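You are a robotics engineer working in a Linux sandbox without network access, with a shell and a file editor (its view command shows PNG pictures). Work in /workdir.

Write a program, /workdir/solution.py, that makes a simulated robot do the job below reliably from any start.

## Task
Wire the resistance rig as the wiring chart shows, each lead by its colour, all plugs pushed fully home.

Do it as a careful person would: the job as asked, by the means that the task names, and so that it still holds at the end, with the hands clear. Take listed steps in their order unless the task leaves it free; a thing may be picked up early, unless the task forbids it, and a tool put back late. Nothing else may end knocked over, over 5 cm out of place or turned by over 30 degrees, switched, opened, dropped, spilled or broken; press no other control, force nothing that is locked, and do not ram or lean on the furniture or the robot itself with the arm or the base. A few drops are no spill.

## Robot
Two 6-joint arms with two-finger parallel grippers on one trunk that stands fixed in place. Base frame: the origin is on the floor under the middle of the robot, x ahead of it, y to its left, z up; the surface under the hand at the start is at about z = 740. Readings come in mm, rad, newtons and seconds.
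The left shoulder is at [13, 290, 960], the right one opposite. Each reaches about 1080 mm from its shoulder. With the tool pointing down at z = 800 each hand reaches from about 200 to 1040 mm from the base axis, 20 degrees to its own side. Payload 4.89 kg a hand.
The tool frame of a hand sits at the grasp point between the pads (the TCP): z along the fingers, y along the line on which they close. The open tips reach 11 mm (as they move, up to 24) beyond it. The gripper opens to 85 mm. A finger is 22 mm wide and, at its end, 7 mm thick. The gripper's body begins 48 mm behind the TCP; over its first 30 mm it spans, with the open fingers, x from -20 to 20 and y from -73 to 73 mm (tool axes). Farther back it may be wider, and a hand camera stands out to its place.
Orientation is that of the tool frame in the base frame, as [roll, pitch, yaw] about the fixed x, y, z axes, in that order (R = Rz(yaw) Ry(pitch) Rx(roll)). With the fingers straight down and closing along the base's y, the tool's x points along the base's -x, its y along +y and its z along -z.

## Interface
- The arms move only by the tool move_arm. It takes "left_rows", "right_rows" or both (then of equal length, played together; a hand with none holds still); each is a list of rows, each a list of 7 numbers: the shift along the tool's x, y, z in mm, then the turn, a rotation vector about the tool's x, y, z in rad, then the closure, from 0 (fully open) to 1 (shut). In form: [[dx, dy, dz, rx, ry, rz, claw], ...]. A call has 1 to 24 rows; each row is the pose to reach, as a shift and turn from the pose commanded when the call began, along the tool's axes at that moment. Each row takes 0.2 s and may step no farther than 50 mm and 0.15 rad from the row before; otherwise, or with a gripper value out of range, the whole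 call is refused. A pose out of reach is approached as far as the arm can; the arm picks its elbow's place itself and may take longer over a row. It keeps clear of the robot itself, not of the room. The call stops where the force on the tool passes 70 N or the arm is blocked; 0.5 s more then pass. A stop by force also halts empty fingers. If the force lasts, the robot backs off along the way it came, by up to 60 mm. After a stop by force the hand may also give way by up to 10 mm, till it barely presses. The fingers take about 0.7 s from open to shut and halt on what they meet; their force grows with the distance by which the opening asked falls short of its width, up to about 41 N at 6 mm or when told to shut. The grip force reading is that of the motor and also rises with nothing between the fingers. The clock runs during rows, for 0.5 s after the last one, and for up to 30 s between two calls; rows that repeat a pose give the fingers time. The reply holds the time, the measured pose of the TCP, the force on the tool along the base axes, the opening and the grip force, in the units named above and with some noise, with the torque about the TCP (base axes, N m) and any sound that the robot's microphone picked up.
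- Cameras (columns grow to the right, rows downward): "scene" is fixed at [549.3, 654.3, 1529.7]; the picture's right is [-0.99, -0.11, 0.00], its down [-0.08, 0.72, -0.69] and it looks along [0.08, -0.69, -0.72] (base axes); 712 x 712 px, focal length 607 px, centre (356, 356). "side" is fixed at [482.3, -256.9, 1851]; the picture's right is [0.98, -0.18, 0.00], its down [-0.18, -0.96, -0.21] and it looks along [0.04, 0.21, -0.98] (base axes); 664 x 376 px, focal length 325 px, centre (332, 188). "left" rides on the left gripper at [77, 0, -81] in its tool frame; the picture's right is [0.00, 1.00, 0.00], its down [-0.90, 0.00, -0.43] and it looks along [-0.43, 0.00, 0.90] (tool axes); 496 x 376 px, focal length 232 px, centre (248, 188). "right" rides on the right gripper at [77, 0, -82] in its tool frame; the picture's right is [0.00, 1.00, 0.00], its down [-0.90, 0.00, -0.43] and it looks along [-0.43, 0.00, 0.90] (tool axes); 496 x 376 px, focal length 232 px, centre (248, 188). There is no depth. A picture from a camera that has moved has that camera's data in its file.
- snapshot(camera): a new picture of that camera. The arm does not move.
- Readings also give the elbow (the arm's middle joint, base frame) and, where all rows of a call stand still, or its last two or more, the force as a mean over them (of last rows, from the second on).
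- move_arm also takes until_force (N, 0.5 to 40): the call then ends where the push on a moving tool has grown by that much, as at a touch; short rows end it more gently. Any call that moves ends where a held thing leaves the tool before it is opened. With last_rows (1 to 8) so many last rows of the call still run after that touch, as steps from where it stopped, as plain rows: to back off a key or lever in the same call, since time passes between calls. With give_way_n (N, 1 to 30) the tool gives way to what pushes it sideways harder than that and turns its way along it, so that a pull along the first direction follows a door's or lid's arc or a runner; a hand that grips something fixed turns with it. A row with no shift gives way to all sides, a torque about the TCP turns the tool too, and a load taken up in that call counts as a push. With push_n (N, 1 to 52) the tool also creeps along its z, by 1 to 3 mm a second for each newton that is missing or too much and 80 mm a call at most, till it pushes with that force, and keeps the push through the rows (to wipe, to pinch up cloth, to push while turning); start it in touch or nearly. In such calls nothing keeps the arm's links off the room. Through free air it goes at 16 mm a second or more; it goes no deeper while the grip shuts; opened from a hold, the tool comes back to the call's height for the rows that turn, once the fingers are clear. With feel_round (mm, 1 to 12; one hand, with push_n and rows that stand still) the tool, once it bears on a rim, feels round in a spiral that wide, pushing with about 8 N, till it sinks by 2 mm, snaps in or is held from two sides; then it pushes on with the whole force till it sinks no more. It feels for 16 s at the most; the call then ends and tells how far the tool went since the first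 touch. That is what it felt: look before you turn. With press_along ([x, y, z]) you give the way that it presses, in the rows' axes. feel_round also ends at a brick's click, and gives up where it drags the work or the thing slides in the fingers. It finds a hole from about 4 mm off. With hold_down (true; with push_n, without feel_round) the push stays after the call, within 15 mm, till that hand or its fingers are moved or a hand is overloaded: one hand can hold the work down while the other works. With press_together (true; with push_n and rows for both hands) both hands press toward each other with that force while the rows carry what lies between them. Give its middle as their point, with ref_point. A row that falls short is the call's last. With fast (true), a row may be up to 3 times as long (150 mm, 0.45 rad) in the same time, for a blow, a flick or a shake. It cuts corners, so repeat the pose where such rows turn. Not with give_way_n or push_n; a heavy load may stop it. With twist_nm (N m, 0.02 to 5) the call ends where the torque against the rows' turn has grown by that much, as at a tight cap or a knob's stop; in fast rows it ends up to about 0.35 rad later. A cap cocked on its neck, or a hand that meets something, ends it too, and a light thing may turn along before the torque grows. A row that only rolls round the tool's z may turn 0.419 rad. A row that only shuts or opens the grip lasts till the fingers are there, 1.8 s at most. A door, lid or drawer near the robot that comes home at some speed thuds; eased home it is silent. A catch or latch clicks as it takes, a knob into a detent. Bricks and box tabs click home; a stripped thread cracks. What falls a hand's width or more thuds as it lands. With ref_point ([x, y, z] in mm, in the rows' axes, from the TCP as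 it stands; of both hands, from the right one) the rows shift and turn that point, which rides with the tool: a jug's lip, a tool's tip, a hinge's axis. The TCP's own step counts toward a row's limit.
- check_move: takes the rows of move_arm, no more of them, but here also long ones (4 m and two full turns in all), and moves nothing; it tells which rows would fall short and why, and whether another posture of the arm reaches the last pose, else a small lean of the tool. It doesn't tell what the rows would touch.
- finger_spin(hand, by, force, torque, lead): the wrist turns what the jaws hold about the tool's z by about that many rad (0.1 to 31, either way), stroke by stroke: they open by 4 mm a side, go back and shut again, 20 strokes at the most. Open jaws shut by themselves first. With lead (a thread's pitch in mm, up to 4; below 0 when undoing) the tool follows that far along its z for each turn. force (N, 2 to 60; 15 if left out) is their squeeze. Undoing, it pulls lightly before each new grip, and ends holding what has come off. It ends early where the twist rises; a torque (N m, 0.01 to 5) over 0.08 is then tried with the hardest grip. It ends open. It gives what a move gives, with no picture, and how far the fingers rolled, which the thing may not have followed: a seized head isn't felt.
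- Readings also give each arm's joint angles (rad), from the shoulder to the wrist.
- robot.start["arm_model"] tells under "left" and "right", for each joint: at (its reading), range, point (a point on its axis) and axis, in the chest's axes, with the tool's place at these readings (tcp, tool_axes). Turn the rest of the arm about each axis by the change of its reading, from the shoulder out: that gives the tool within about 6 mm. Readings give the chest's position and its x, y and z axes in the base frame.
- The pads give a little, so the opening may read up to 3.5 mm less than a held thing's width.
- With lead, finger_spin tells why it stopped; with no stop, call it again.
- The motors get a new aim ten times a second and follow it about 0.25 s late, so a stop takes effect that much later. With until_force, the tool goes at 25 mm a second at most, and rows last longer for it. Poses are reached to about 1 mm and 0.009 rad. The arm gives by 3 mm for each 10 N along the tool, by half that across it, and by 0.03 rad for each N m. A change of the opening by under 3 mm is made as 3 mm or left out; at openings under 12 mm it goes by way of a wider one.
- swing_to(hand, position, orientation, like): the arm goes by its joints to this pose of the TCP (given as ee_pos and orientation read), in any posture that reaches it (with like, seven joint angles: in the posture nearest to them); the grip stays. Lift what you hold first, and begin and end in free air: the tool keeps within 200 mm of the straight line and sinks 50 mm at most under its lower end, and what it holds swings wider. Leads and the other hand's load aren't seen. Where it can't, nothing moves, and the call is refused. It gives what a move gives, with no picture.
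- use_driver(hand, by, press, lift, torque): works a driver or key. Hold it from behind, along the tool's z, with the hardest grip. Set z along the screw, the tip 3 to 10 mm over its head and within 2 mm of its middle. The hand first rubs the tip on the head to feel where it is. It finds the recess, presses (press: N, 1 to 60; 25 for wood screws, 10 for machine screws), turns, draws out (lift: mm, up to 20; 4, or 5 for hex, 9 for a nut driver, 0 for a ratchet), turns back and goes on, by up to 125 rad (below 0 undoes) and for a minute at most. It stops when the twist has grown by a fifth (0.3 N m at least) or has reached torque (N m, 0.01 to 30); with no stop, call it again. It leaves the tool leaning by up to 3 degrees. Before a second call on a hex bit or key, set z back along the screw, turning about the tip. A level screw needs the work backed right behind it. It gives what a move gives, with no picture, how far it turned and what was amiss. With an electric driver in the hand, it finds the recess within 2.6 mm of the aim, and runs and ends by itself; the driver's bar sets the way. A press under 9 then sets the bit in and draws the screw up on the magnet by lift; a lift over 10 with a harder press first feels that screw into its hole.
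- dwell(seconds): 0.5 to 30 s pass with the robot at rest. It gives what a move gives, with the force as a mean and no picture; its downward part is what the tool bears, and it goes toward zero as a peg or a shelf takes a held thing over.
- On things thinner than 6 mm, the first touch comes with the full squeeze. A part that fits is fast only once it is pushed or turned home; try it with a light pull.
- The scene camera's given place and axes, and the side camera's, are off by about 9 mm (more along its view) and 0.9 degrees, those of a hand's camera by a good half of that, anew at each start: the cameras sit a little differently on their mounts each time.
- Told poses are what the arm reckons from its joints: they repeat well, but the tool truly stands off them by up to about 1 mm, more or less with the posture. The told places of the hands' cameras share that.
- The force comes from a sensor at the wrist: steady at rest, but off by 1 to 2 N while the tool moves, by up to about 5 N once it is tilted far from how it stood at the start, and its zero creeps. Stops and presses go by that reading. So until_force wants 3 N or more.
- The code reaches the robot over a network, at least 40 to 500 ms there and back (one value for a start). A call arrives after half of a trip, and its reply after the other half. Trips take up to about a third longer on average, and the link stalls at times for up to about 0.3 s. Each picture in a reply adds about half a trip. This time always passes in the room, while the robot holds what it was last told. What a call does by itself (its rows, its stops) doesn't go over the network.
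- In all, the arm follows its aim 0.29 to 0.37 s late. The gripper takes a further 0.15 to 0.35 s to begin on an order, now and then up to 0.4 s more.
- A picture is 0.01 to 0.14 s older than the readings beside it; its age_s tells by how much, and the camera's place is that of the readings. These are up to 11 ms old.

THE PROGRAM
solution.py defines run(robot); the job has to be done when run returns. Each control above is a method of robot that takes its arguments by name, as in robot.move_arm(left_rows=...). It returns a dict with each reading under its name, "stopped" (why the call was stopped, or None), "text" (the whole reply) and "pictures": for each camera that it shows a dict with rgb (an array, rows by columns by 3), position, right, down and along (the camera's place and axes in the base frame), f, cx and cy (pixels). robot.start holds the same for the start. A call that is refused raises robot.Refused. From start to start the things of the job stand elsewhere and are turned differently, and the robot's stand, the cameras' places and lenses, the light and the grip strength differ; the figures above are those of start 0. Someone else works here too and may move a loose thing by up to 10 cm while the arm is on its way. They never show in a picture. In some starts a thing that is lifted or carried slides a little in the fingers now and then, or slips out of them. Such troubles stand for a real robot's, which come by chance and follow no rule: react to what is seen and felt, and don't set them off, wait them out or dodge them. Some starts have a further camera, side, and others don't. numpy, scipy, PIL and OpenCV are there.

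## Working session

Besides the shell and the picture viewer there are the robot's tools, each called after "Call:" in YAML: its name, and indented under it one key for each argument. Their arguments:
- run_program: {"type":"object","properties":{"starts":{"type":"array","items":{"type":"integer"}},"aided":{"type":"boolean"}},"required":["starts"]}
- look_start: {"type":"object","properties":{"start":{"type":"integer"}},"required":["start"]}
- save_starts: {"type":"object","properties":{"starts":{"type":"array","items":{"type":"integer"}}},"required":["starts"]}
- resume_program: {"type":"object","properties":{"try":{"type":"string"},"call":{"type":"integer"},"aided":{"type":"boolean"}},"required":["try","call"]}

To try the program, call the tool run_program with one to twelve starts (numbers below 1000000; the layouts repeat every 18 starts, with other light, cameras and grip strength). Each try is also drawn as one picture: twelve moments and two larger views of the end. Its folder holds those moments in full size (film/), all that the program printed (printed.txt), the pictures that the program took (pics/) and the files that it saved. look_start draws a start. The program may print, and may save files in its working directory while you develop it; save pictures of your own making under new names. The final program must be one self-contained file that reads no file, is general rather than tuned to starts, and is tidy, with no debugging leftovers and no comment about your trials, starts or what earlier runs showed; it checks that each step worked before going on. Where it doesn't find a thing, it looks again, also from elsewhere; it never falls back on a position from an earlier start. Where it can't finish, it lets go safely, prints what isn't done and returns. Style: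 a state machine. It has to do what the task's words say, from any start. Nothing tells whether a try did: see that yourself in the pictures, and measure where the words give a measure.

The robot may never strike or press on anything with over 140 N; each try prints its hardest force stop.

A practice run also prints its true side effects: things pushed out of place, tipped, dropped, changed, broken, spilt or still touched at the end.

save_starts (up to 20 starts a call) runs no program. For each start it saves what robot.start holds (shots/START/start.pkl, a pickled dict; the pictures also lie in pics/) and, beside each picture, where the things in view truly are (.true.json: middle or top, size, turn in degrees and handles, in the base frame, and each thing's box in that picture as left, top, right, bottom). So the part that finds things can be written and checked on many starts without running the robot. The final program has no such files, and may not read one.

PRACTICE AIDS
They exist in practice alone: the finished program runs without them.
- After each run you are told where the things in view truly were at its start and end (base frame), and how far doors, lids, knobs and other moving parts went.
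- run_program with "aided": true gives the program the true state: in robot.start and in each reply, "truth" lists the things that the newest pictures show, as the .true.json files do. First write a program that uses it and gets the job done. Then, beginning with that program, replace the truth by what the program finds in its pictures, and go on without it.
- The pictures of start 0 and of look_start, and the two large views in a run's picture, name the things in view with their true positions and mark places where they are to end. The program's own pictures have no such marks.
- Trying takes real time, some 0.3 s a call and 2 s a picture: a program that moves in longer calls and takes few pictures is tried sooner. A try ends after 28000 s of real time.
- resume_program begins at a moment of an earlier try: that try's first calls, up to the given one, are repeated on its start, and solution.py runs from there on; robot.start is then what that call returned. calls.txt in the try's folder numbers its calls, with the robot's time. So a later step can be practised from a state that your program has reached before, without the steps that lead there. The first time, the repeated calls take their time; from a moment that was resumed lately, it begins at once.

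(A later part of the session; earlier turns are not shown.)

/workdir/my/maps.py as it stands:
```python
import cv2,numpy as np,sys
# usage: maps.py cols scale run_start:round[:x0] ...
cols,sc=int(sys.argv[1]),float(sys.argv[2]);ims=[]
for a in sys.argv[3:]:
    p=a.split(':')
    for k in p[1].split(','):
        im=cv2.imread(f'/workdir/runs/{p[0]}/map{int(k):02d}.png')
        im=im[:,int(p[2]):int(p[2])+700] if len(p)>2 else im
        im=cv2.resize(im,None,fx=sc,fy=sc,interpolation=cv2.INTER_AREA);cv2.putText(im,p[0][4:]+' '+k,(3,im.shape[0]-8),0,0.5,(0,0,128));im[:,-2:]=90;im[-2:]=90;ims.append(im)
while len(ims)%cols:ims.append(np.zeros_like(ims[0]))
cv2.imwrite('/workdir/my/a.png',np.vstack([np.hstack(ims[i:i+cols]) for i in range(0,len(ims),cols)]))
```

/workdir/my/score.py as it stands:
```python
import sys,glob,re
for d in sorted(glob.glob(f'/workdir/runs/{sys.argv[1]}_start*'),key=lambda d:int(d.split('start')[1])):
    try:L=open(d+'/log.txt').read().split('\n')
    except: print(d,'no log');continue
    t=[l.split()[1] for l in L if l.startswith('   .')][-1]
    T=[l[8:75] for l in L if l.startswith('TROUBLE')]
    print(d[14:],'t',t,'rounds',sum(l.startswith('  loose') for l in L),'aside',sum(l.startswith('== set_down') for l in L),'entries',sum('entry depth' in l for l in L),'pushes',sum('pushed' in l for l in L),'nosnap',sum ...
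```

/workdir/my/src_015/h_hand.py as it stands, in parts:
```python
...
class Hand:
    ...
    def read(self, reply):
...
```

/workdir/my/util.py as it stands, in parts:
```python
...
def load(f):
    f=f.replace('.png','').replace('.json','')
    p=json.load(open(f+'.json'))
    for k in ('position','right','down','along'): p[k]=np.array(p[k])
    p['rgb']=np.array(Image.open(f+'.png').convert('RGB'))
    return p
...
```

View /workdir/my/a.png

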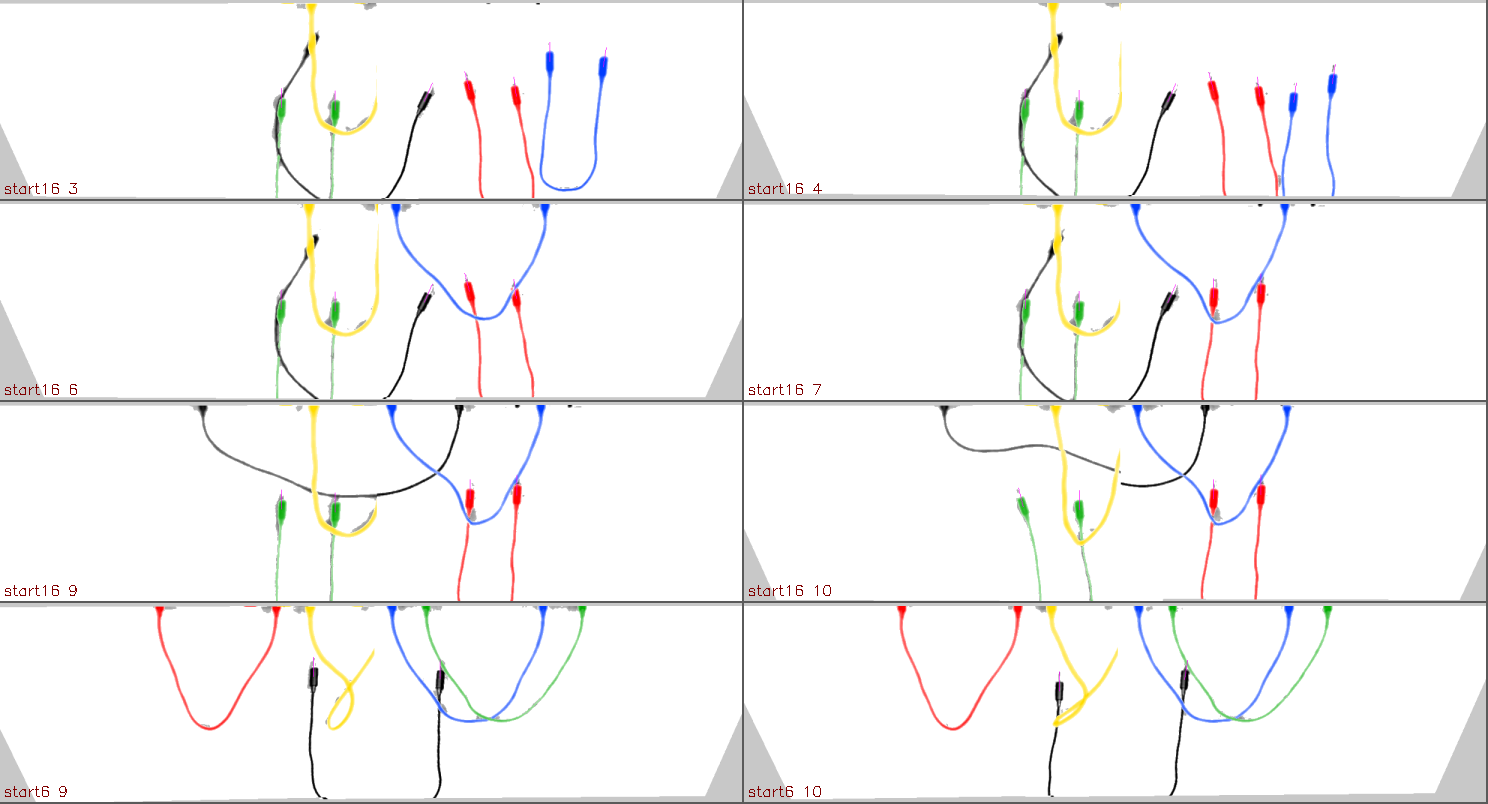

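Call:
run_program:
  starts: [18,19,21,22,23,25,26,27,29,30,31,32]

```text
start 18: the program ran to its end; ended at 752 s after 312 calls; force stops 0; side effects: none; picture: runs/016_start18/film.png
truly, at the start (base frame, mm): red patch lead middle [517.0, -274.0, 743.0]; red banana plug middle [653.0, -249.0, 746.0], turned -98.0 degrees; red banana plug middle [640.0, -338.0, 746.0], turned -98.0 degrees; yellow patch lead middle [537.0, 253.0, 743.0]; yellow banana plug middle [662.0, 314.0, 746.0], turned -83.0 degrees; yellow banana plug middle [673.0, 224.0, 746.0], turned -83.0 degrees; black patch lead middle [493.0, -56.0, 743.0]; black banana plug middle [677.0, -40.0, 746.0], turned -120.0 degrees; black banana plug middle [570.0, -222.0, 746.0], turned -120.0 degrees; blue patch lead middle [537.0, -398.0, 743.0]; blue banana plug middle [674.0, -374.0, 746.0], turned -99.0 degrees; blue banana plug middle [659.0, -463.0, 746.0], turned -99.0 degrees; green patch lead middle [460.0, 9.0, 742.0]; green banana plug middle [588.0, 59.0, 746.0], turned -96.0 degrees; green banana plug middle [594.0, -32.0, 746.0], turned -86.0 degrees
truly, at the end (base frame, mm): red patch lead middle [614.0, 177.0, 764.0]; red banana plug middle [734.0, 76.0, 776.0], turned -90.0 degrees; red banana plug middle [734.0, 255.0, 776.0], turned 89.0 degrees; yellow patch lead middle [605.0, -32.0, 756.0]; yellow banana plug middle [734.0, 24.0, 776.0], turned -90.0 degrees; yellow banana plug middle [734.0, -87.0, 776.0], turned -90.0 degrees; black patch lead middle [626.0, -22.0, 765.0]; black banana plug middle [734.0, -243.0, 776.0], turned -90.0 degrees; black banana plug middle [734.0, 195.0, 776.0], turned 90.0 degrees; blue patch lead middle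 [614.0, -253.0, 756.0]; blue banana plug middle [734.0, -139.0, 776.0], turned -90.0 degrees; blue banana plug middle [734.0, -370.0, 776.0], turned -90.0 degrees; green patch lead middle [618.0, -313.0, 764.0]; green banana plug middle [734.0, -430.0, 776.0], turned 91.0 degrees; green banana plug middle [734.0, -191.0, 776.0], turned -90.0 degrees
The rig is wired as the chart shows, and all plugs are home.

start 19: the program ran to its end; ended at 731 s after 335 calls; force stops 0; side effects: none; picture: runs/016_start19/film.png
truly, at the start (base frame, mm): red patch lead middle [569.0, -104.0, 744.0]; red banana plug middle [711.0, -110.0, 746.0], turned -109.0 degrees; red banana plug middle [673.0, -190.0, 746.0], turned -114.0 degrees; yellow patch lead middle [584.0, 211.0, 743.0]; yellow banana plug middle [719.0, 247.0, 746.0], turned -95.0 degrees; yellow banana plug middle [710.0, 147.0, 747.0], turned -99.0 degrees; black patch lead middle [601.0, -157.0, 742.0]; black banana plug middle [732.0, -31.0, 746.0], turned -86.0 degrees; black banana plug middle [768.0, -238.0, 746.0], turned -81.0 degrees; blue patch lead middle [599.0, -445.0, 743.0]; blue banana plug middle [711.0, -363.0, 746.0], turned -73.0 degrees; blue banana plug middle [738.0, -449.0, 746.0], turned -73.0 degrees; green patch lead middle [638.0, 111.0, 743.0]; green banana plug middle [743.0, 202.0, 746.0], turned -73.0 degrees; green banana plug middle [777.0, 116.0, 746.0], turned -69.0 degrees
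truly, at the end (base frame, mm): red patch lead middle [710.0, 223.0, 755.0]; red banana plug middle [834.0, 305.0, 776.0], turned -90.0 degrees; red banana plug middle [834.0, 126.0, 776.0], turned -90.0 degrees; yellow patch lead middle [709.0, 27.0, 773.0]; yellow banana plug middle [834.0, -37.0, 776.0], turned -90.0 degrees; yellow banana plug middle [834.0, 74.0, 776.0], turned 89.0 degrees; black patch lead middle [727.0, 23.0, 755.0]; black banana plug middle [834.0, 245.0, 776.0], turned -90.0 degrees; black banana plug middle [834.0, -193.0, 776.0], turned -90.0 degrees; blue patch lead middle [715.0, -204.0, 756.0]; blue banana plug middle [834.0, -89.0, 776.0], turned -90.0 degrees; blue banana plug middle [834.0, -320.0, 776.0], turned -90.0 degrees; green patch lead middle [719.0, -268.0, 763.0]; green banana plug middle [834.0, -380.0, 776.0], turned 91.0 degrees; green banana plug middle [834.0, -141.0, 776.0], turned -90.0 degrees
lay_out: stopped in row 7 (right hand): the force on the tool changed by as much as was asked; the commanded pose now lies on the row's line, as far along as the tool got
The rig is wired as the chart shows, and all plugs are home.

start 21: the program ran to its end; ended at 904 s after 346 calls; force stops 0; side effects: none; picture: runs/016_start21/film.png
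truly, at the start (base frame, mm): red patch lead middle [486.0, -194.0, 743.0]; red banana plug middle [616.0, -146.0, 746.0], turned -89.0 degrees; red banana plug middle [618.0, -236.0, 746.0], turned -89.0 degrees; yellow patch lead middle [444.0, 272.0, 743.0]; yellow banana plug middle [582.0, 287.0, 746.0], turned -103.0 degrees; yellow banana plug middle [562.0, 199.0, 746.0], turned -103.0 degrees; black patch lead middle [458.0, -219.0, 742.0]; black banana plug middle [606.0, -110.0, 746.0], turned -89.0 degrees; black banana plug middle [611.0, -320.0, 746.0], turned -89.0 degrees; blue patch lead middle [487.0, -497.0, 743.0]; blue banana plug middle [614.0, -442.0, 746.0], turned -85.0 degrees; blue banana plug middle [621.0, -531.0, 746.0], turned -85.0 degrees; green patch lead middle [461.0, 137.0, 743.0]; green banana plug middle [600.0, 136.0, 746.0], turned -109.0 degrees; green banana plug middle [570.0, 51.0, 746.0], turned -109.0 degrees
truly, at the end (base frame, mm): red patch lead middle [559.0, 168.0, 755.0]; red banana plug middle [684.0, 255.0, 776.0], turned -90.0 degrees; red banana plug middle [684.0, 76.0, 776.0], turned -90.0 degrees; yellow patch lead middle [567.0, -22.0, 773.0]; yellow banana plug middle [684.0, -87.0, 776.0], turned 91.0 degrees; yellow banana plug middle [684.0, 24.0, 776.0], turned -90.0 degrees; black patch lead middle [574.0, -20.0, 760.0]; black banana plug middle [684.0, -243.0, 776.0], turned -90.0 degrees; black banana plug middle [684.0, 195.0, 776.0], turned 90.0 degrees; blue patch lead middle [568.0, -247.0, 764.0]; blue banana plug middle [684.0, -370.0, 776.0], turned -90.0 degrees; blue banana plug middle [684.0, -139.0, 776.0], turned 89.0 degrees; green patch lead middle [572.0, -315.0, 765.0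]; green banana plug middle [684.0, -430.0, 776.0], turned 91.0 degrees; green banana plug middle [684.0, -191.0, 776.0], turned -90.0 degrees
grasp: the fingers came down on something
The rig is wired as the chart shows, and all plugs are home.

start 22: the program ran to its end; ended at 786 s after 343 calls; force stops 0; side effects: none; picture: runs/016_start22/film.png
truly, at the start (base frame, mm): red patch lead middle [425.0, -127.0, 743.0]; red banana plug middle [548.0, -62.0, 746.0], turned -81.0 degrees; red banana plug middle [562.0, -152.0, 746.0], turned -81.0 degrees; yellow patch lead middle [426.0, 214.0, 743.0]; yellow banana plug middle [526.0, 300.0, 746.0], turned -73.0 degrees; yellow banana plug middle [576.0, 205.0, 746.0], turned -79.0 degrees; black patch lead middle [461.0, -59.0, 743.0]; black banana plug middle [571.0, 78.0, 746.0], turned -69.0 degrees; black banana plug middle [646.0, -118.0, 746.0], turned -69.0 degrees; blue patch lead middle [477.0, -344.0, 743.0]; blue banana plug middle [609.0, -303.0, 746.0], turned -91.0 degrees; blue banana plug middle [607.0, -393.0, 746.0], turned -91.0 degrees; green patch lead middle [486.0, 210.0, 744.0]; green banana plug middle [622.0, 247.0, 746.0], turned -88.0 degrees; green banana plug middle [612.0, 158.0, 746.0], turned -92.0 degrees
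truly, at the end (base frame, mm): red patch lead middle [561.0, 270.0, 759.0]; red banana plug middle [684.0, 176.0, 776.0], turned 89.0 degrees; red banana plug middle [684.0, 355.0, 776.0], turned 90.0 degrees; yellow patch lead middle [560.0, 72.0, 775.0]; yellow banana plug middle [684.0, 13.0, 776.0], turned 91.0 degrees; yellow banana plug middle [684.0, 124.0, 776.0], turned -90.0 degrees; black patch lead middle [576.0, 79.0, 753.0]; black banana plug middle [684.0, 295.0, 776.0], turned -90.0 degrees; black banana plug middle [684.0, -143.0, 776.0], turned -90.0 degrees; blue patch lead middle [564.0, -155.0, 755.0]; blue banana plug middle [684.0, -39.0, 776.0], turned -90.0 degrees; blue banana plug middle [684.0, -270.0, 776.0], turned -90.0 degrees; green patch lead middle [570.0, -217.0, 765.0]; green banana plug middle [684.0, -330.0, 776.0], turned 91.0 degrees; green banana plug middle [684.0, -91.0, 776.0], turned -90.0 degrees
The rig is wired as the chart shows, and all plugs are home.

start 23: the program ran to its end; ended at 860 s after 358 calls; force stops 0; side effects: none; picture: runs/016_start23/film.png
truly, at the start (base frame, mm): red patch lead middle [539.0, -237.0, 744.0]; red banana plug middle [671.0, -199.0, 746.0], turned -91.0 degrees; red banana plug middle [669.0, -287.0, 746.0], turned -93.0 degrees; yellow patch lead middle [585.0, 224.0, 743.0]; yellow banana plug middle [677.0, 327.0, 746.0], turned -61.0 degrees; yellow banana plug middle [722.0, 249.0, 746.0], turned -61.0 degrees; black patch lead middle [557.0, -77.0, 742.0]; black banana plug middle [698.0, 22.0, 746.0], turned -91.0 degrees; black banana plug middle [718.0, -156.0, 746.0], turned -83.0 degrees; blue patch lead middle [589.0, -311.0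, 743.0]; blue banana plug middle [712.0, -249.0, 746.0], turned -83.0 degrees; blue banana plug middle [727.0, -339.0, 746.0], turned -83.0 degrees; green patch lead middle [600.0, 96.0, 743.0]; green banana plug middle [711.0, 182.0, 746.0], turned -69.0 degrees; green banana plug middle [737.0, 99.0, 746.0], turned -72.0 degrees
truly, at the end (base frame, mm): red patch lead middle [659.0, 215.0, 756.0]; red banana plug middle [784.0, 305.0, 776.0], turned -90.0 degrees; red banana plug middle [784.0, 126.0, 776.0], turned -90.0 degrees; yellow patch lead middle [672.0, 36.0, 769.0]; yellow banana plug middle [784.0, -37.0, 776.0], turned 91.0 degrees; yellow banana plug middle [784.0, 74.0, 776.0], turned -90.0 degrees; black patch lead middle [681.0, 22.0, 755.0]; black banana plug middle [784.0, 245.0, 776.0], turned -90.0 degrees; black banana plug middle [784.0, -193.0, 776.0], turned -92.0 degrees; blue patch lead middle [664.0, -207.0, 755.0]; blue banana plug middle [784.0, -89.0, 776.0], turned -90.0 degrees; blue banana plug middle [784.0, -320.0, 776.0], turned -90.0 degrees; green patch lead middle [673.0, -270.0, 767.0]; green banana plug middle [784.0, -380.0, 776.0], turned 90.0 degrees; green banana plug middle [784.0, -141.0, 776.0], turned -90.0 degrees
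approach: there is no room for the fingers at the red lead
approach: there is no room for the fingers at the red lead
The rig is wired as the chart shows, and all plugs are home.

start 25: the program ran to its end; ended at 736 s after 314 calls; force stops 0; side effects: none; picture: runs/016_start25/film.png
truly, at the start (base frame, mm): red patch lead middle [558.0, -153.0, 743.0]; red banana plug middle [697.0, -144.0, 746.0], turned -105.0 degrees; red banana plug middle [673.0, -231.0, 746.0], turned -105.0 degrees; yellow patch lead middle [557.0, 427.0, 743.0]; yellow banana plug middle [693.0, 401.0, 746.0], turned -120.0 degrees; yellow banana plug middle [648.0, 323.0, 746.0], turned -120.0 degrees; black patch lead middle [479.0, -27.0, 744.0]; black banana plug middle [600.0, 112.0, 746.0], turned -75.0 degrees; black banana plug middle [650.0, -91.0, 747.0], turned -77.0 degrees; blue patch lead middle [511.0, -336.0, 743.0]; blue banana plug middle [645.0, -301.0, 746.0], turned -94.0 degrees; blue banana plug middle [639.0, -390.0, 746.0], turned -94.0 degrees; green patch lead middle [557.0, 178.0, 742.0]; green banana plug middle [689.0, 204.0, 746.0], turned -93.0 degrees; green banana plug middle [684.0, 114.0, 746.0], turned -93.0 degrees
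truly, at the end (base frame, mm): red patch lead middle [632.0, 248.0, 769.0]; red banana plug middle [734.0, 176.0, 776.0], turned -90.0 degrees; red banana plug middle [734.0, 355.0, 776.0], turned 89.0 degrees; yellow patch lead middle [613.0, 65.0, 775.0]; yellow banana plug middle [734.0, 13.0, 776.0], turned 91.0 degrees; yellow banana plug middle [734.0, 124.0, 776.0], turned -90.0 degrees; black patch lead middle [627.0, 85.0, 755.0]; black banana plug middle [734.0, 295.0, 776.0], turned -90.0 degrees; black banana plug middle [734.0, -143.0, 776.0], turned -90.0 degrees; blue patch lead middle [614.0, -153.0, 754.0]; blue banana plug middle [734.0, -39.0, 776.0], turned -90.0 degrees; blue banana plug middle [734.0, -270.0, 776.0], turned -90.0 degrees; green patch lead middle [616.0, -205.0, 756.0]; green banana plug middle [734.0, -91.0, 776.0], turned -90.0 degrees; green banana plug middle [734.0, -330.0, 776.0], turned -90.0 degrees
The rig is wired as the chart shows, and all plugs are home.

start 26: the program ran to its end; ended at 960 s after 365 calls; force stops 0; side effects: none; picture: runs/016_start26/film.png
truly, at the start (base frame, mm): red patch lead middle [642.0, -162.0, 743.0]; red banana plug middle [757.0, -103.0, 746.0], turned -84.0 degrees; red banana plug middle [786.0, -184.0, 746.0], turned -85.0 degrees; yellow patch lead middle [696.0, 286.0, 743.0]; yellow banana plug middle [826.0, 334.0, 746.0], turned -89.0 degrees; yellow banana plug middle [828.0, 244.0, 746.0], turned -89.0 degrees; black patch lead middle [652.0, 0.0, 742.0]; black banana plug middle [763.0, 148.0, 746.0], turned -70.0 degrees; black banana plug middle [825.0, -50.0, 746.0], turned -76.0 degrees; blue patch lead middle [698.0, -338.0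, 743.0]; blue banana plug middle [831.0, -299.0, 746.0], turned -92.0 degrees; blue banana plug middle [827.0, -389.0, 746.0], turned -92.0 degrees; green patch lead middle [710.0, 228.0, 743.0]; green banana plug middle [836.0, 285.0, 746.0], turned -84.0 degrees; green banana plug middle [845.0, 195.0, 746.0], turned -84.0 degrees
truly, at the end (base frame, mm): red patch lead middle [769.0, 312.0, 761.0]; red banana plug middle [884.0, 405.0, 776.0], turned -91.0 degrees; red banana plug middle [884.0, 226.0, 776.0], turned -90.0 degrees; yellow patch lead middle [756.0, 122.0, 754.0]; yellow banana plug middle [884.0, 174.0, 776.0], turned -90.0 degrees; yellow banana plug middle [884.0, 63.0, 776.0], turned -90.0 degrees; black patch lead middle [778.0, 130.0, 759.0]; black banana plug middle [884.0, 345.0, 776.0], turned -89.0 degrees; black banana plug middle [884.0, -93.0, 776.0], turned -90.0 degrees; blue patch lead middle [766.0, -97.0, 757.0]; blue banana plug middle [884.0, -220.0, 776.0], turned -90.0 degrees; blue banana plug middle [884.0, 11.0, 776.0], turned 90.0 degrees; green patch lead middle [765.0, -159.0, 759.0]; green banana plug middle [884.0, -41.0, 776.0], turned -90.0 degrees; green banana plug middle [884.0, -280.0, 776.0], turned -90.0 degrees
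approach: there is no room for the fingers at the red lead
The rig is wired as the chart shows, and all plugs are home.

start 27: the program ran to its end; ended at 784 s after 344 calls; force stops 0; side effects: none; picture: runs/016_start27/film.png
truly, at the start (base frame, mm): red patch lead middle [476.0, 15.0, 744.0]; red banana plug middle [613.0, -7.0, 746.0], turned -116.0 degrees; red banana plug middle [570.0, -85.0, 746.0], turned -119.0 degrees; yellow patch lead middle [499.0, 279.0, 743.0]; yellow banana plug middle [630.0, 327.0, 746.0], turned -89.0 degrees; yellow banana plug middle [631.0, 236.0, 746.0], turned -89.0 degrees; black patch lead middle [505.0, -27.0, 742.0]; black banana plug middle [671.0, 51.0, 746.0], turned -100.0 degrees; black banana plug middle [635.0, -156.0, 746.0], turned -100.0 degrees; blue patch lead middle [580.0, -400.0, 743.0]; blue banana plug middle [664.0, -289.0, 746.0], turned -56.0 degrees; blue banana plug middle [714.0, -364.0, 746.0], turned -56.0 degrees; green patch lead middle [489.0, 205.0, 743.0]; green banana plug middle [603.0, 285.0, 746.0], turned -74.0 degrees; green banana plug middle [628.0, 199.0, 746.0], turned -74.0 degrees
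truly, at the end (base frame, mm): red patch lead middle [609.0, 319.0, 764.0]; red banana plug middle [734.0, 226.0, 776.0], turned 90.0 degrees; red banana plug middle [734.0, 405.0, 776.0], turned 90.0 degrees; yellow patch lead middle [605.0, 119.0, 754.0]; yellow banana plug middle [734.0, 174.0, 776.0], turned -90.0 degrees; yellow banana plug middle [734.0, 63.0, 776.0], turned -90.0 degrees; black patch lead middle [625.0, 126.0, 759.0]; black banana plug middle [734.0, 345.0, 776.0], turned -90.0 degrees; black banana plug middle [734.0, -93.0, 776.0], turned -90.0 degrees; blue patch lead middle [614.0, -101.0, 757.0]; blue banana plug middle [734.0, 11.0, 776.0], turned -90.0 degrees; blue banana plug middle [734.0, -220.0, 776.0], turned -90.0 degrees; green patch lead middle [618.0, -168.0, 763.0]; green banana plug middle [734.0, -280.0, 776.0], turned 90.0 degrees; green banana plug middle [734.0, -41.0, 776.0], turned -90.0 degrees
lay_out: stopped in row 7 (left hand): the force on the tool changed by as much as was asked; the commanded pose now lies on the row's line, as far along as the tool got
The rig is wired as the chart shows, and all plugs are home.

start 29: the program ran to its end; ended at 915 s after 392 calls; force stops 0; side effects: none; picture: runs/016_start29/film.png
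truly, at the start (base frame, mm): red patch lead middle [504.0, -21.0, 743.0]; red banana plug middle [634.0, 28.0, 746.0], turned -88.0 degrees; red banana plug middle [637.0, -61.0, 746.0], turned -88.0 degrees; yellow patch lead middle [510.0, 456.0, 742.0]; yellow banana plug middle [649.0, 466.0, 746.0], turned -105.0 degrees; yellow banana plug middle [625.0, 379.0, 746.0], turned -105.0 degrees; black patch lead middle [582.0, 2.0, 742.0]; black banana plug middle [724.0, 118.0, 746.0], turned -86.0 degrees; black banana plug middle [740.0, -91.0, 746.0], turned -86.0 degrees; blue patch lead middle [526.0, -258.0, 743.0]; blue banana plug middle [652.0, -201.0, 746.0], turned -85.0 degrees; blue banana plug middle [661.0, -290.0, 746.0], turned -85.0 degrees; green patch lead middle [491.0, 215.0, 742.0]; green banana plug middle [626.0, 246.0, 746.0], turned -96.0 degrees; green banana plug middle [617.0, 157.0, 746.0], turned -96.0 degrees
truly, at the end (base frame, mm): red patch lead middle [665.0, 375.0, 768.0]; red banana plug middle [784.0, 276.0, 776.0], turned -90.0 degrees; red banana plug middle [784.0, 455.0, 776.0], turned 90.0 degrees; yellow patch lead middle [654.0, 164.0, 759.0]; yellow banana plug middle [784.0, 224.0, 776.0], turned -90.0 degrees; yellow banana plug middle [784.0, 112.0, 776.0], turned -90.0 degrees; black patch lead middle [674.0, 170.0, 765.0]; black banana plug middle [784.0, 395.0, 776.0], turned -90.0 degrees; black banana plug middle [784.0, -43.0, 776.0], turned -90.0 degrees; blue patch lead middle [666.0, -49.0, 758.0]; blue banana plug middle [784.0, -170.0, 776.0], turned -90.0 degrees; blue banana plug middle [784.0, 61.0, 776.0], turned 90.0 degrees; green patch lead middle [667.0, -109.0, 758.0]; green banana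 plug middle [784.0, 9.0, 776.0], turned -90.0 degrees; green banana plug middle [784.0, -230.0, 776.0], turned -90.0 degrees
lay_out: stopped in row 8 (left hand): the force on the tool changed by as much as was asked; the commanded pose now lies on the row's line, as far along as the tool got
approach: there is no room for the fingers at the green lead
approach: there is no room for the fingers at the black lead
The rig is wired as the chart shows, and all plugs are home.

start 30: the program ran to its end; ended at 772 s after 338 calls; force stops 0; side effects: none; picture: runs/016_start30/film.png
truly, at the start (base frame, mm): red patch lead middle [537.0, -293.0, 744.0]; red banana plug middle [675.0, -269.0, 746.0], turned -98.0 degrees; red banana plug middle [659.0, -358.0, 746.0], turned -98.0 degrees; yellow patch lead middle [446.0, 193.0, 742.0]; yellow banana plug middle [560.0, 273.0, 746.0], turned -74.0 degrees; yellow banana plug middle [585.0, 186.0, 746.0], turned -74.0 degrees; black patch lead middle [500.0, -137.0, 743.0]; black banana plug middle [644.0, -11.0, 746.0], turned -83.0 degrees; black banana plug middle [652.0, -213.0, 746.0], turned -79.0 degrees; blue patch lead middle [451.0, -376.0, 742.0]; blue banana plug middle [578.0, -318.0, 746.0], turned -87.0 degrees; blue banana plug middle [586.0, -409.0, 746.0], turned -86.0 degrees; green patch lead middle [417.0, -25.0, 741.0]; green banana plug middle [542.0, 42.0, 746.0], turned -83.0 degrees; green banana plug middle [552.0, -60.0, 746.0], turned -81.0 degrees
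truly, at the end (base frame, mm): red patch lead middle [612.0, 173.0, 767.0]; red banana plug middle [734.0, 76.0, 776.0], turned -90.0 degrees; red banana plug middle [734.0, 255.0, 776.0], turned 89.0 degrees; yellow patch lead middle [605.0, -32.0, 755.0]; yellow banana plug middle [734.0, 24.0, 776.0], turned -90.0 degrees; yellow banana plug middle [734.0, -87.0, 776.0], turned -90.0 degrees; black patch lead middle [628.0, -28.0, 767.0]; black banana plug middle [734.0, 195.0, 776.0], turned 90.0 degrees; black banana plug middle [734.0, -243.0, 776.0], turned -90.0 degrees; blue patch lead middle [637.0, -285.0, 767.0]; blue banana plug middle [734.0, -370.0, 776.0], turned 91.0 degrees; blue banana plug middle [734.0, -139.0, 776.0], turned -90.0 degrees; green patch lead middle [616.0, -312.0, 757.0]; green banana plug middle [734.0, -191.0, 776.0], turned -89.0 degrees; green banana plug middle [734.0, -430.0, 776.0], turned -90.0 degrees
carry: stopped in row 8 (right hand): the force on the tool changed by as much as was asked; the commanded pose now lies on the row's line, as far along as the tool got
The rig is wired as the chart shows, and all plugs are home.

start 31: the program ran to its end; ended at 820 s after 353 calls; force stops 0; side effects: none; picture: runs/016_start31/film.png
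truly, at the start (base frame, mm): red patch lead middle [591.0, -140.0, 743.0]; red banana plug middle [727.0, -164.0, 746.0], turned -119.0 degrees; red banana plug middle [684.0, -243.0, 746.0], turned -119.0 degrees; yellow patch lead middle [654.0, 375.0, 743.0]; yellow banana plug middle [776.0, 441.0, 746.0], turned -81.0 degrees; yellow banana plug middle [791.0, 352.0, 746.0], turned -81.0 degrees; black patch lead middle [598.0, 136.0, 742.0]; black banana plug middle [770.0, 199.0, 746.0], turned -105.0 degrees; black banana plug middle [717.0, -4.0, 746.0], turned -105.0 degrees; blue patch lead middle [646.0, -355.0, 743.0]; blue banana plug middle [758.0, -272.0, 746.0], turned -72.0 degrees; blue banana plug middle [785.0, -358.0, 746.0], turned -72.0 degrees; green patch lead middle [593.0, 214.0, 743.0]; green banana plug middle [729.0, 241.0, 746.0], turned -97.0 degrees; green banana plug middle [717.0, 152.0, 746.0], turned -98.0 degrees
truly, at the end (base frame, mm): red patch lead middle [711.0, 273.0, 766.0]; red banana plug middle [834.0, 176.0, 776.0], turned -90.0 degrees; red banana plug middle [834.0, 355.0, 776.0], turned 90.0 degrees; yellow patch lead middle [718.0, 43.0, 769.0]; yellow banana plug middle [834.0, 13.0, 776.0], turned 91.0 degrees; yellow banana plug middle [834.0, 124.0, 776.0], turned -90.0 degrees; black patch lead middle [729.0, 71.0, 777.0]; black banana plug middle [834.0, -143.0, 776.0], turned 90.0 degrees; black banana plug middle [834.0, 295.0, 776.0], turned -90.0 degrees; blue patch lead middle [719.0, -148.0, 765.0]; blue banana plug middle [834.0, -270.0, 776.0], turned -90.0 degrees; blue banana plug middle [834.0, -39.0, 776.0], turned 89.0 degrees; green patch lead middle [740.0, -211.0, 763.0]; green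 banana plug middle [834.0, -330.0, 776.0], turned -90.0 degrees; green banana plug middle [834.0, -91.0, 776.0], turned -90.0 degrees
carry: stopped in row 3 (right hand): the held thing left the tool; the commanded pose is now the measured one
The rig is wired as the chart shows, and all plugs are home.

start 32: the program ran to its end; ended at 745 s after 326 calls; force stops 0; side effects: none; picture: runs/016_start32/film.png
truly, at the start (base frame, mm): red patch lead middle [496.0, -266.0, 743.0]; red banana plug middle [620.0, -204.0, 746.0], turned -82.0 degrees; red banana plug middle [632.0, -293.0, 746.0], turned -82.0 degrees; yellow patch lead middle [560.0, 307.0, 743.0]; yellow banana plug middle [695.0, 338.0, 746.0], turned -96.0 degrees; yellow banana plug middle [686.0, 249.0, 746.0], turned -96.0 degrees; black patch lead middle [478.0, -59.0, 743.0]; black banana plug middle [606.0, 81.0, 747.0], turned -77.0 degrees; black banana plug middle [644.0, -141.0, 746.0], turned -81.0 degrees; blue patch lead middle [483.0, -429.0, 743.0]; blue banana plug middle [599.0, -352.0, 746.0], turned -75.0 degrees; blue banana plug middle [622.0, -440.0, 746.0], turned -75.0 degrees; green patch lead middle [527.0, 109.0, 743.0]; green banana plug middle [665.0, 111.0, 746.0], turned -107.0 degrees; green banana plug middle [638.0, 25.0, 746.0], turned -108.0 degrees
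truly, at the end (base frame, mm): red patch lead middle [611.0, 223.0, 766.0]; red banana plug middle [734.0, 126.0, 776.0], turned 89.0 degrees; red banana plug middle [734.0, 305.0, 776.0], turned 90.0 degrees; yellow patch lead middle [605.0, 15.0, 755.0]; yellow banana plug middle [734.0, 74.0, 776.0], turned -90.0 degrees; yellow banana plug middle [734.0, -37.0, 776.0], turned -90.0 degrees; black patch lead middle [626.0, 27.0, 759.0]; black banana plug middle [734.0, 245.0, 776.0], turned -90.0 degrees; black banana plug middle [734.0, -193.0, 776.0], turned -90.0 degrees; blue patch lead middle [614.0, -204.0, 758.0]; blue banana plug middle [734.0, -89.0, 776.0], turned -90.0 degrees; blue banana plug middle [734.0, -320.0, 776.0], turned -90.0 degrees; green patch lead middle [619.0, -267.0, 764.0]; green banana plug middle [734.0, -380.0, 776.0], turned 90.0 degrees; green banana plug middle [734.0, -141.0, 776.0], turned -90.0 degrees
The rig is wired as the chart shows, and all plugs are home.
```

```bash
cd /workdir && ls runs/016_start30 | grep -v -e '^map' -e '^hover' -e '^seat' -e '^held' && python3 my/score.py 016 | cut -c1-110 && python3 my/stat.py 016 | grep -e '!' -e 'F@' -e 'F ' -e ' A' -e start -e SNAP -e '- ' | cut -c1-170
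```

```text
calls.txt
film
film.png
log.txt
pics
printed.txt
solution.py
016_start18 t 750.9 rounds 10 aside 0 entries 12 pushes 10 nosnap 0
016_start19 t 730.9 rounds 12 aside 1 entries 11 pushes 10 nosnap 0 
     lay_out stopped in row 7 (right hand): the force on the tool change
016_start21 t 902.9 rounds 13 aside 2 entries 12 pushes 10 nosnap 0 
     grasp the fingers came down on something
016_start22 t 785.5 rounds 12 aside 2 entries 14 pushes 10 nosnap 0
016_start23 t 859.2 rounds 14 aside 2 entries 14 pushes 10 nosnap 0 
     approach there is no room for the fingers at the red lead 
     approach there is no room for the fingers at the red lead
016_start25 t 735.8 rounds 10 aside 0 entries 13 pushes 10 nosnap 0
016_start26 t 959.6 rounds 14 aside 3 entries 11 pushes 10 nosnap 0 
     approach there is no room for the fingers at the red lead
016_start27 t 784.1 rounds 12 aside 1 entries 12 pushes 11 nosnap 1 
     lay_out stopped in row 7 (left hand): the force on the tool changed
016_start29 t 915.1 rounds 16 aside 3 entries 14 pushes 16 nosnap 6 
     lay_out stopped in row 8 (left hand): the force on the tool changed 
     approach there is no room for the fingers at the green lead 
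     approach there is no room for the fingers at the black lead
016_start30 t 772.0 rounds 12 aside 1 entries 11 pushes 10 nosnap 0 
     carry stopped in row 8 (right hand): the force on the tool changed 
016_start31 t 819.2 rounds 13 aside 2 entries 12 pushes 11 nosnap 1 
     carry stopped in row 3 (right hand): the held thing left the tool; 
016_start32 t 745.0 rounds 11 aside 1 entries 11 pushes 10 nosnap 0
016_start18 
016_start19 
7 rred2 L >2 !lay_out 
9 lred- 
016_start21 
8 rgre- !grasp 
9 rgre- 
12 lbla- 
016_start22 
8 lbla- 
10 lred- L >None 
016_start23 
6 rgre9 x-1.1 y+0.9 p+0.06 e5.3[-0. 0.1] e12.5[-0. -0.1] felt P-0.5T !approach 
8 rbla- L >None 
10 lbla1 x-0.4 y-0.1 p+0.01 e2.6[-0.2 -0.2] e11.4[-0.4 -0.3] felt P0.3T !approach 
12 rred- L >None 
016_start25 
016_start26 
6 rgre9 x-0.9 y+0.3 p+0.08 e9.5[0.2 -0.1] P-0.9T !approach 
8 lbla- L >None 
11 rred- L >None 
12 lred0 L >2 x-2.9 y+0.5 p+0.14 A 
016_start27 
7 lred2 L >2 !lay_out 
10 rred- L >None 
11 lred2 L >2 x-0.2 y+1.0 p-0.03 e1.2[-0.3 -1.1] e5.9[-0.1 -7.7] felt P-7.7F@-0.08 P1.1T@-0.13 
016_start29 
7 lgre6 L >6 !lay_out 
8 lgre6 L >6 x-1.3 y-0.4 p+0.03 e6.8[0.1 -1.3] P-1.1T@-0.02 !approach 
10 rgre- 
11 lgre- 
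12 rgre9 x-0.1 y-0.6 p+0.20 e1.6[-0.4 0. ] e6.1[0.1 2.7] felt P-6.3F@0.12 P1.6T@0.17 !approach 
15 lbla1 x-3.6 y-0.5 p+0.02 A 
16 lbla1 x-0.3 y-0.3 p+0.03 e7.2[-0.4 0. ] P-5.2F P-5.7F@0.05 P-8.8F@-0.05 P-11.5F@0.1 P-14.1F@-0.15 P-1.2T s0:1.2 p16.8 s0:1.1 s1:1.0 p17.0 s1:1.0 s2:1.1 p17.0 s2:1.3 s3
016_start30 
8 rgre9 !carry 
9 rgre- 
016_start31 
1 lyel3 L >3 x+1.1 y+0.1 p+0.00 e0.7[-0. -0.6] e6.6[-0.3 -2.5] felt P-6.9F@-0.04 P1.3T@-0.09 
4 rblu- 
11 lbla- 
12 rbla7 !carry 
016_start32 
9 rred- L >None 
```

```bash
cd /workdir && grep -n "== enter ('left', 'black', 1)" runs/016_start29/log.txt; awk '/== enter \(.left., .black., 1\)/{f=1} f{print; n++} n>32{exit}' runs/016_start29/log.txt | cut -c1-150; python3 my/maps.py 2 0.6 016_start29:7,8,9,10,11,12,13,14,15,16
```

```text
490:== enter ('left', 'black', 1)
== enter ('left', 'black', 1)
   . 727.0 l to 755 395 796|-0.00 0.14 err 0.5 -0.3 -0.6|-0.002 0.009 F -0 0 -1 w 12.8  
   . 729.4 l to 770 395 796|-0.00 0.14 err -2.8 -0.3 0.0|-0.000 0.000 F 3 -1 -1 w 12.8 {'until_force': 7.0} stopped in row 8 (left hand): the force on
  entry depth 7.2 off [-0.4  0. ]
== push_home ('left', 'black', 1)
   . 731.9 l to 790 394 796|-0.00 0.14 err -16.9 0.2 0.5|-0.004 -0.016 F -4 -1 -0 w 12.8 {'until_force': 24.0} stopped in row 10 (left hand): the forc
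  pushed -5.2 False 0.0
   . 733.7 l to 762 394 794|-0.00 0.19 err 0.5 -0.1 -0.4|0.003 0.014 F -0 -0 -2 w 12.8  
   . 736.1 l to 789 394 794|-0.00 0.19 err -17.7 0.1 0.2|0.002 -0.003 F -2 0 1 w 12.8 {'until_force': 24.0} stopped in row 9 (left hand): the force on
  pushed -5.7 False 0.05
   . 738.1 l to 764 394 798|-0.00 0.09 err -0.3 0.0 -0.4|-0.000 0.008 F 0 0 -2 w 12.3  
   . 740.5 l to 791 394 798|-0.00 0.09 err -20.7 -0.0 -0.4|-0.000 -0.006 F -2 -0 -2 w 12.3 {'until_force': 24.0} stopped in row 9 (left hand): the for
  pushed -8.8 False -0.05
   . 742.5 l to 761 394 792|-0.00 0.24 err 0.7 0.2 -0.3|-0.002 0.006 F -1 0 -2 w 12.3  
   . 744.0 l to 788 394 792|-0.00 0.24 err -23.5 0.2 0.1|-0.002 0.002 F 1 0 -2 w 12.3 {'until_force': 24.0} stopped in row 5 (left hand): the force on
  pushed -11.5 False 0.1
   . 746.0 l to 766 394 801|-0.00 -0.01 err -0.8 0.0 -0.4|0.002 0.003 F 0 1 -3 w 12.3  
   . 748.0 l to 793 394 801|-0.00 -0.01 err -26.0 -0.0 -0.2|0.001 -0.006 F -3 1 -2 w 12.3 {'until_force': 24.0} stopped in row 7 (left hand): the forc
  pushed -14.1 False -0.15
   . 749.6 l to 763 394 796|-0.00 0.14 err 1.0 -0.2 -0.5|0.003 0.009 F -3 -0 -4 w 12.3  
   . 752.9 l to 790 394 796|-0.00 0.14 err -13.1 0.1 -0.1|-0.000 -0.004 F -3 -0 -3 w 12.3 {'until_force': 24.0} stopped in row 13 (left hand): the for
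  pushed -1.2 True 0.0
== let_go_of_plug ('left', 'black', 1)
   . 753.8 l to 777 394 796|-0.00 0.14 err 0.0 0.0 -0.1|-0.000 0.004 F -3 -2 -3 w 12.3  
   . 756.4 l to 777 394 796|-0.00 0.14 err 0.0 0.1 -0.1|-0.000 0.004 F 0 -0 -0 w 22.4  
   . 758.0 l to 771 394 881|-0.00 0.14 err -0.3 -0.2 0.8|-0.002 0.007 F 0 0 -1 w 22.4  
== inspect ('left', 'black', 1)
== verify None
   . 759.4 l to 771 454 880|-0.00 0.15 err 0.3 0.5 0.8|-0.000 0.005 F 0 0 -0 w 22.4  
   . 759.4 r to 504 -368 1080|-0.00 0.00 err 0.3 0.3 -0.6|-0.002 -0.000 F -0 -1 0 w 22.4  
  swell -0.06
  standout 0 left [ 1.2 -0.4] 0.003 - -
== press_again ('left', 'red', 0)
```

View /workdir/my/a.png

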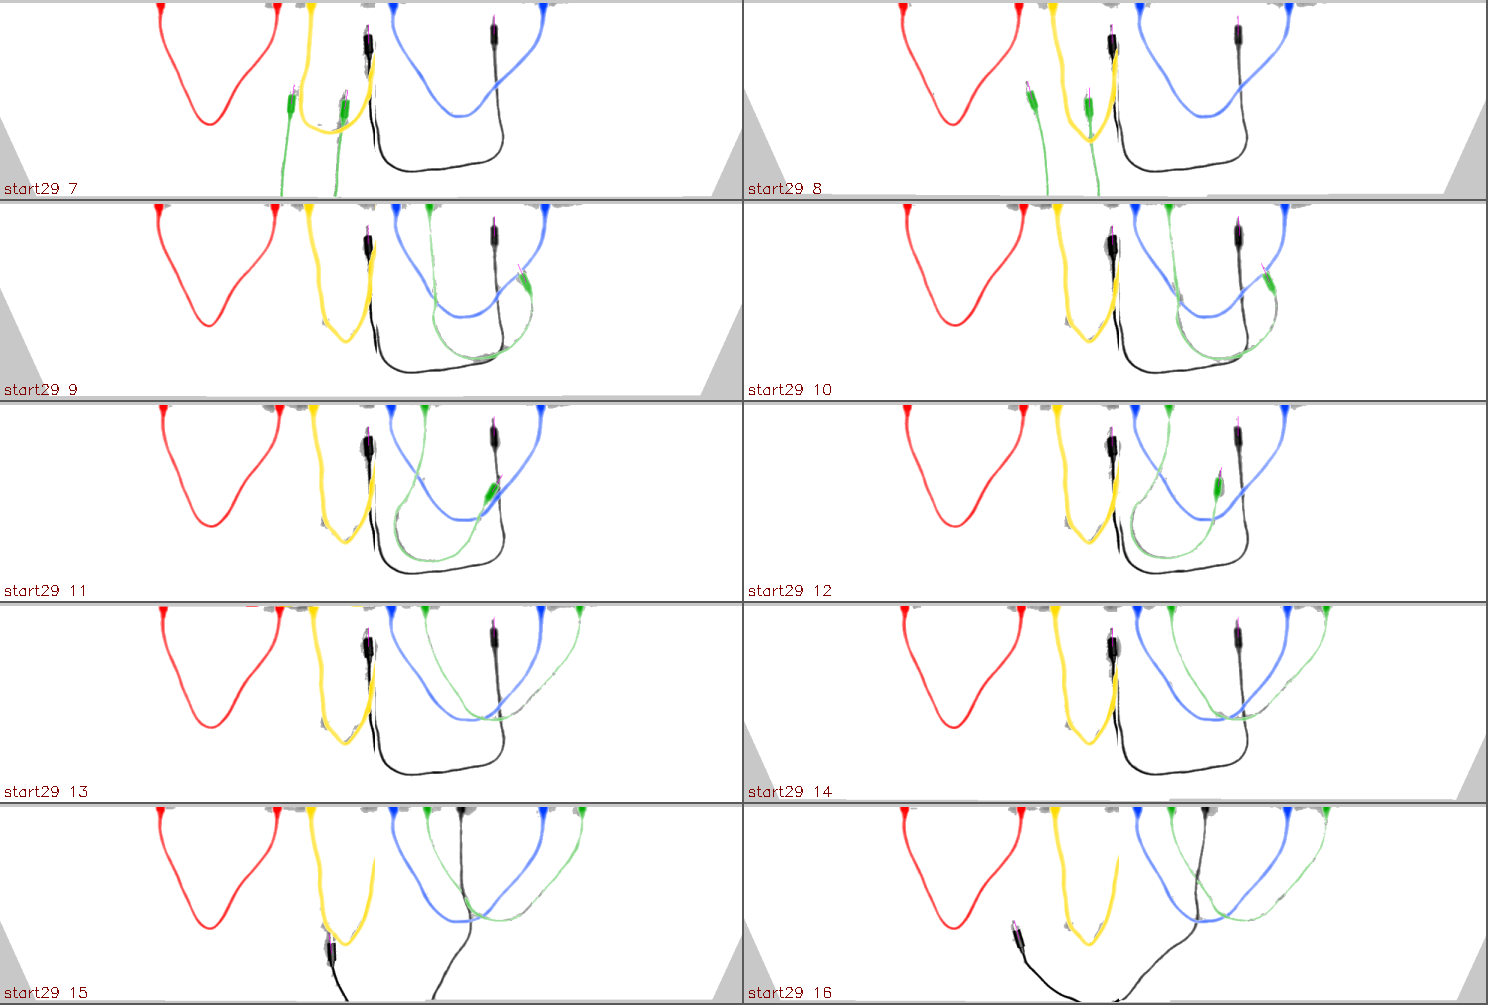

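```bash
cd /workdir && ls runs/016_start29/pics | head -30 | tr '\n' ' '; python3 - <<'E'
import glob
from PIL import Image
fs=sorted(glob.glob('runs/016_start29/pics/*left.png'))
print(fs[:9])
im=Image.open(fs[6]).convert('RGB').crop((0,0,496,230)).resize((1240,575),Image.LANCZOS);im.save('my/a.png')
E
```

```text
000_left.json 000_left.png 000_right.json 000_right.png 000_scene.json 000_scene.png 000_side.json 000_side.png 002_left.json 002_left.png 003_right.json 003_right.png 006_left.json 006_left.png 007_right.json 007_right.png 009_left.json 009_left.png 010_right.json 010_right.png 013_left.json 013_left.png 014_right.json 014_right.png 016_left.json 016_left.png 017_right.json 017_right.png 020_left.json 020_left.png ['runs/016_start29/pics/000_left.png', 'runs/016_start29/pics/002_left.png', 'runs/016_start29/pics/006_left.png', 'runs/016_start29/pics/009_left.png', 'runs/016_start29/pics/013_left.png', 'runs/016_start29/pics/016_left.png', 'runs/016_start29/pics/020_left.png', 'runs/016_start29/pics/024_left.png', 'runs/016_start29/pics/028_left.png']
```

View /workdir/my/a.png

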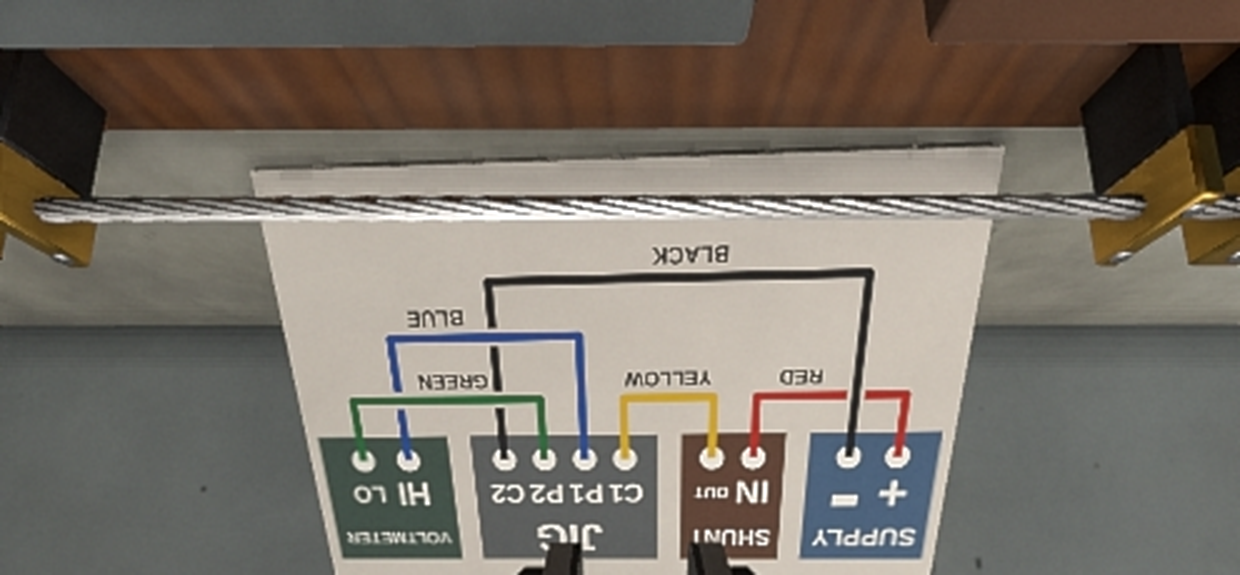

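```bash
cd /workdir && python3 - <<'E'
import glob,json,numpy as np,cv2,re
rows=[]
for d in sorted(glob.glob('runs/016_start*'))+sorted(glob.glob('runs/015_start*')):
    L=open(d+'/log.txt').read()
    o=np.array(re.search(r'  rig \[(.*?)\]',L)[1].split(),float)
    out=np.zeros((110,1300,3),np.uint8)
    ys=o[1]+390-np.arange(1300)*0.6; zs=o[2]+86-np.arange(110)*0.6
    P=np.stack(np.broadcast_arrays(o[0]+4,ys[None,:],zs[:,None]),-1)
    best=np.full((110,1300),1e9)
    for f in sorted(glob.glob(d+'/pics/0[01]*.json')):
        if int(f.split('/')[-1][:3])<2:continue
        j=json.load(open(f));im=cv2.imread(f[:-5]+'.png')
        pos=np.array(j['position']);A=np.column_stack([j['right'],j['down'],j['along']])
        l=(P-pos)@A;px=(np.array([j['cx'],j['cy']])+j['f']*l[...,:2]/l[...,2:]).astype(np.float32)
        ok=(px[...,0]>0)&(px[...,0]<495)&(px[...,1]>0)&(px[...,1]<215)&(l[...,2]>0)
        r=np.linalg.norm(P-pos,axis=2);c=np.where(ok,r**2/np.maximum(P[...,0]-pos[0],1),1e9)
        s=cv2.remap(im,px[...,0],px[...,1],cv2.INTER_CUBIC);out[c<best]=s[c<best];best=np.minimum(best,c)
    rows.append(out[5:95])
cv2.imwrite('my/a.png',np.vstack(rows[::2]))
E
```

```text
(no output)
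```

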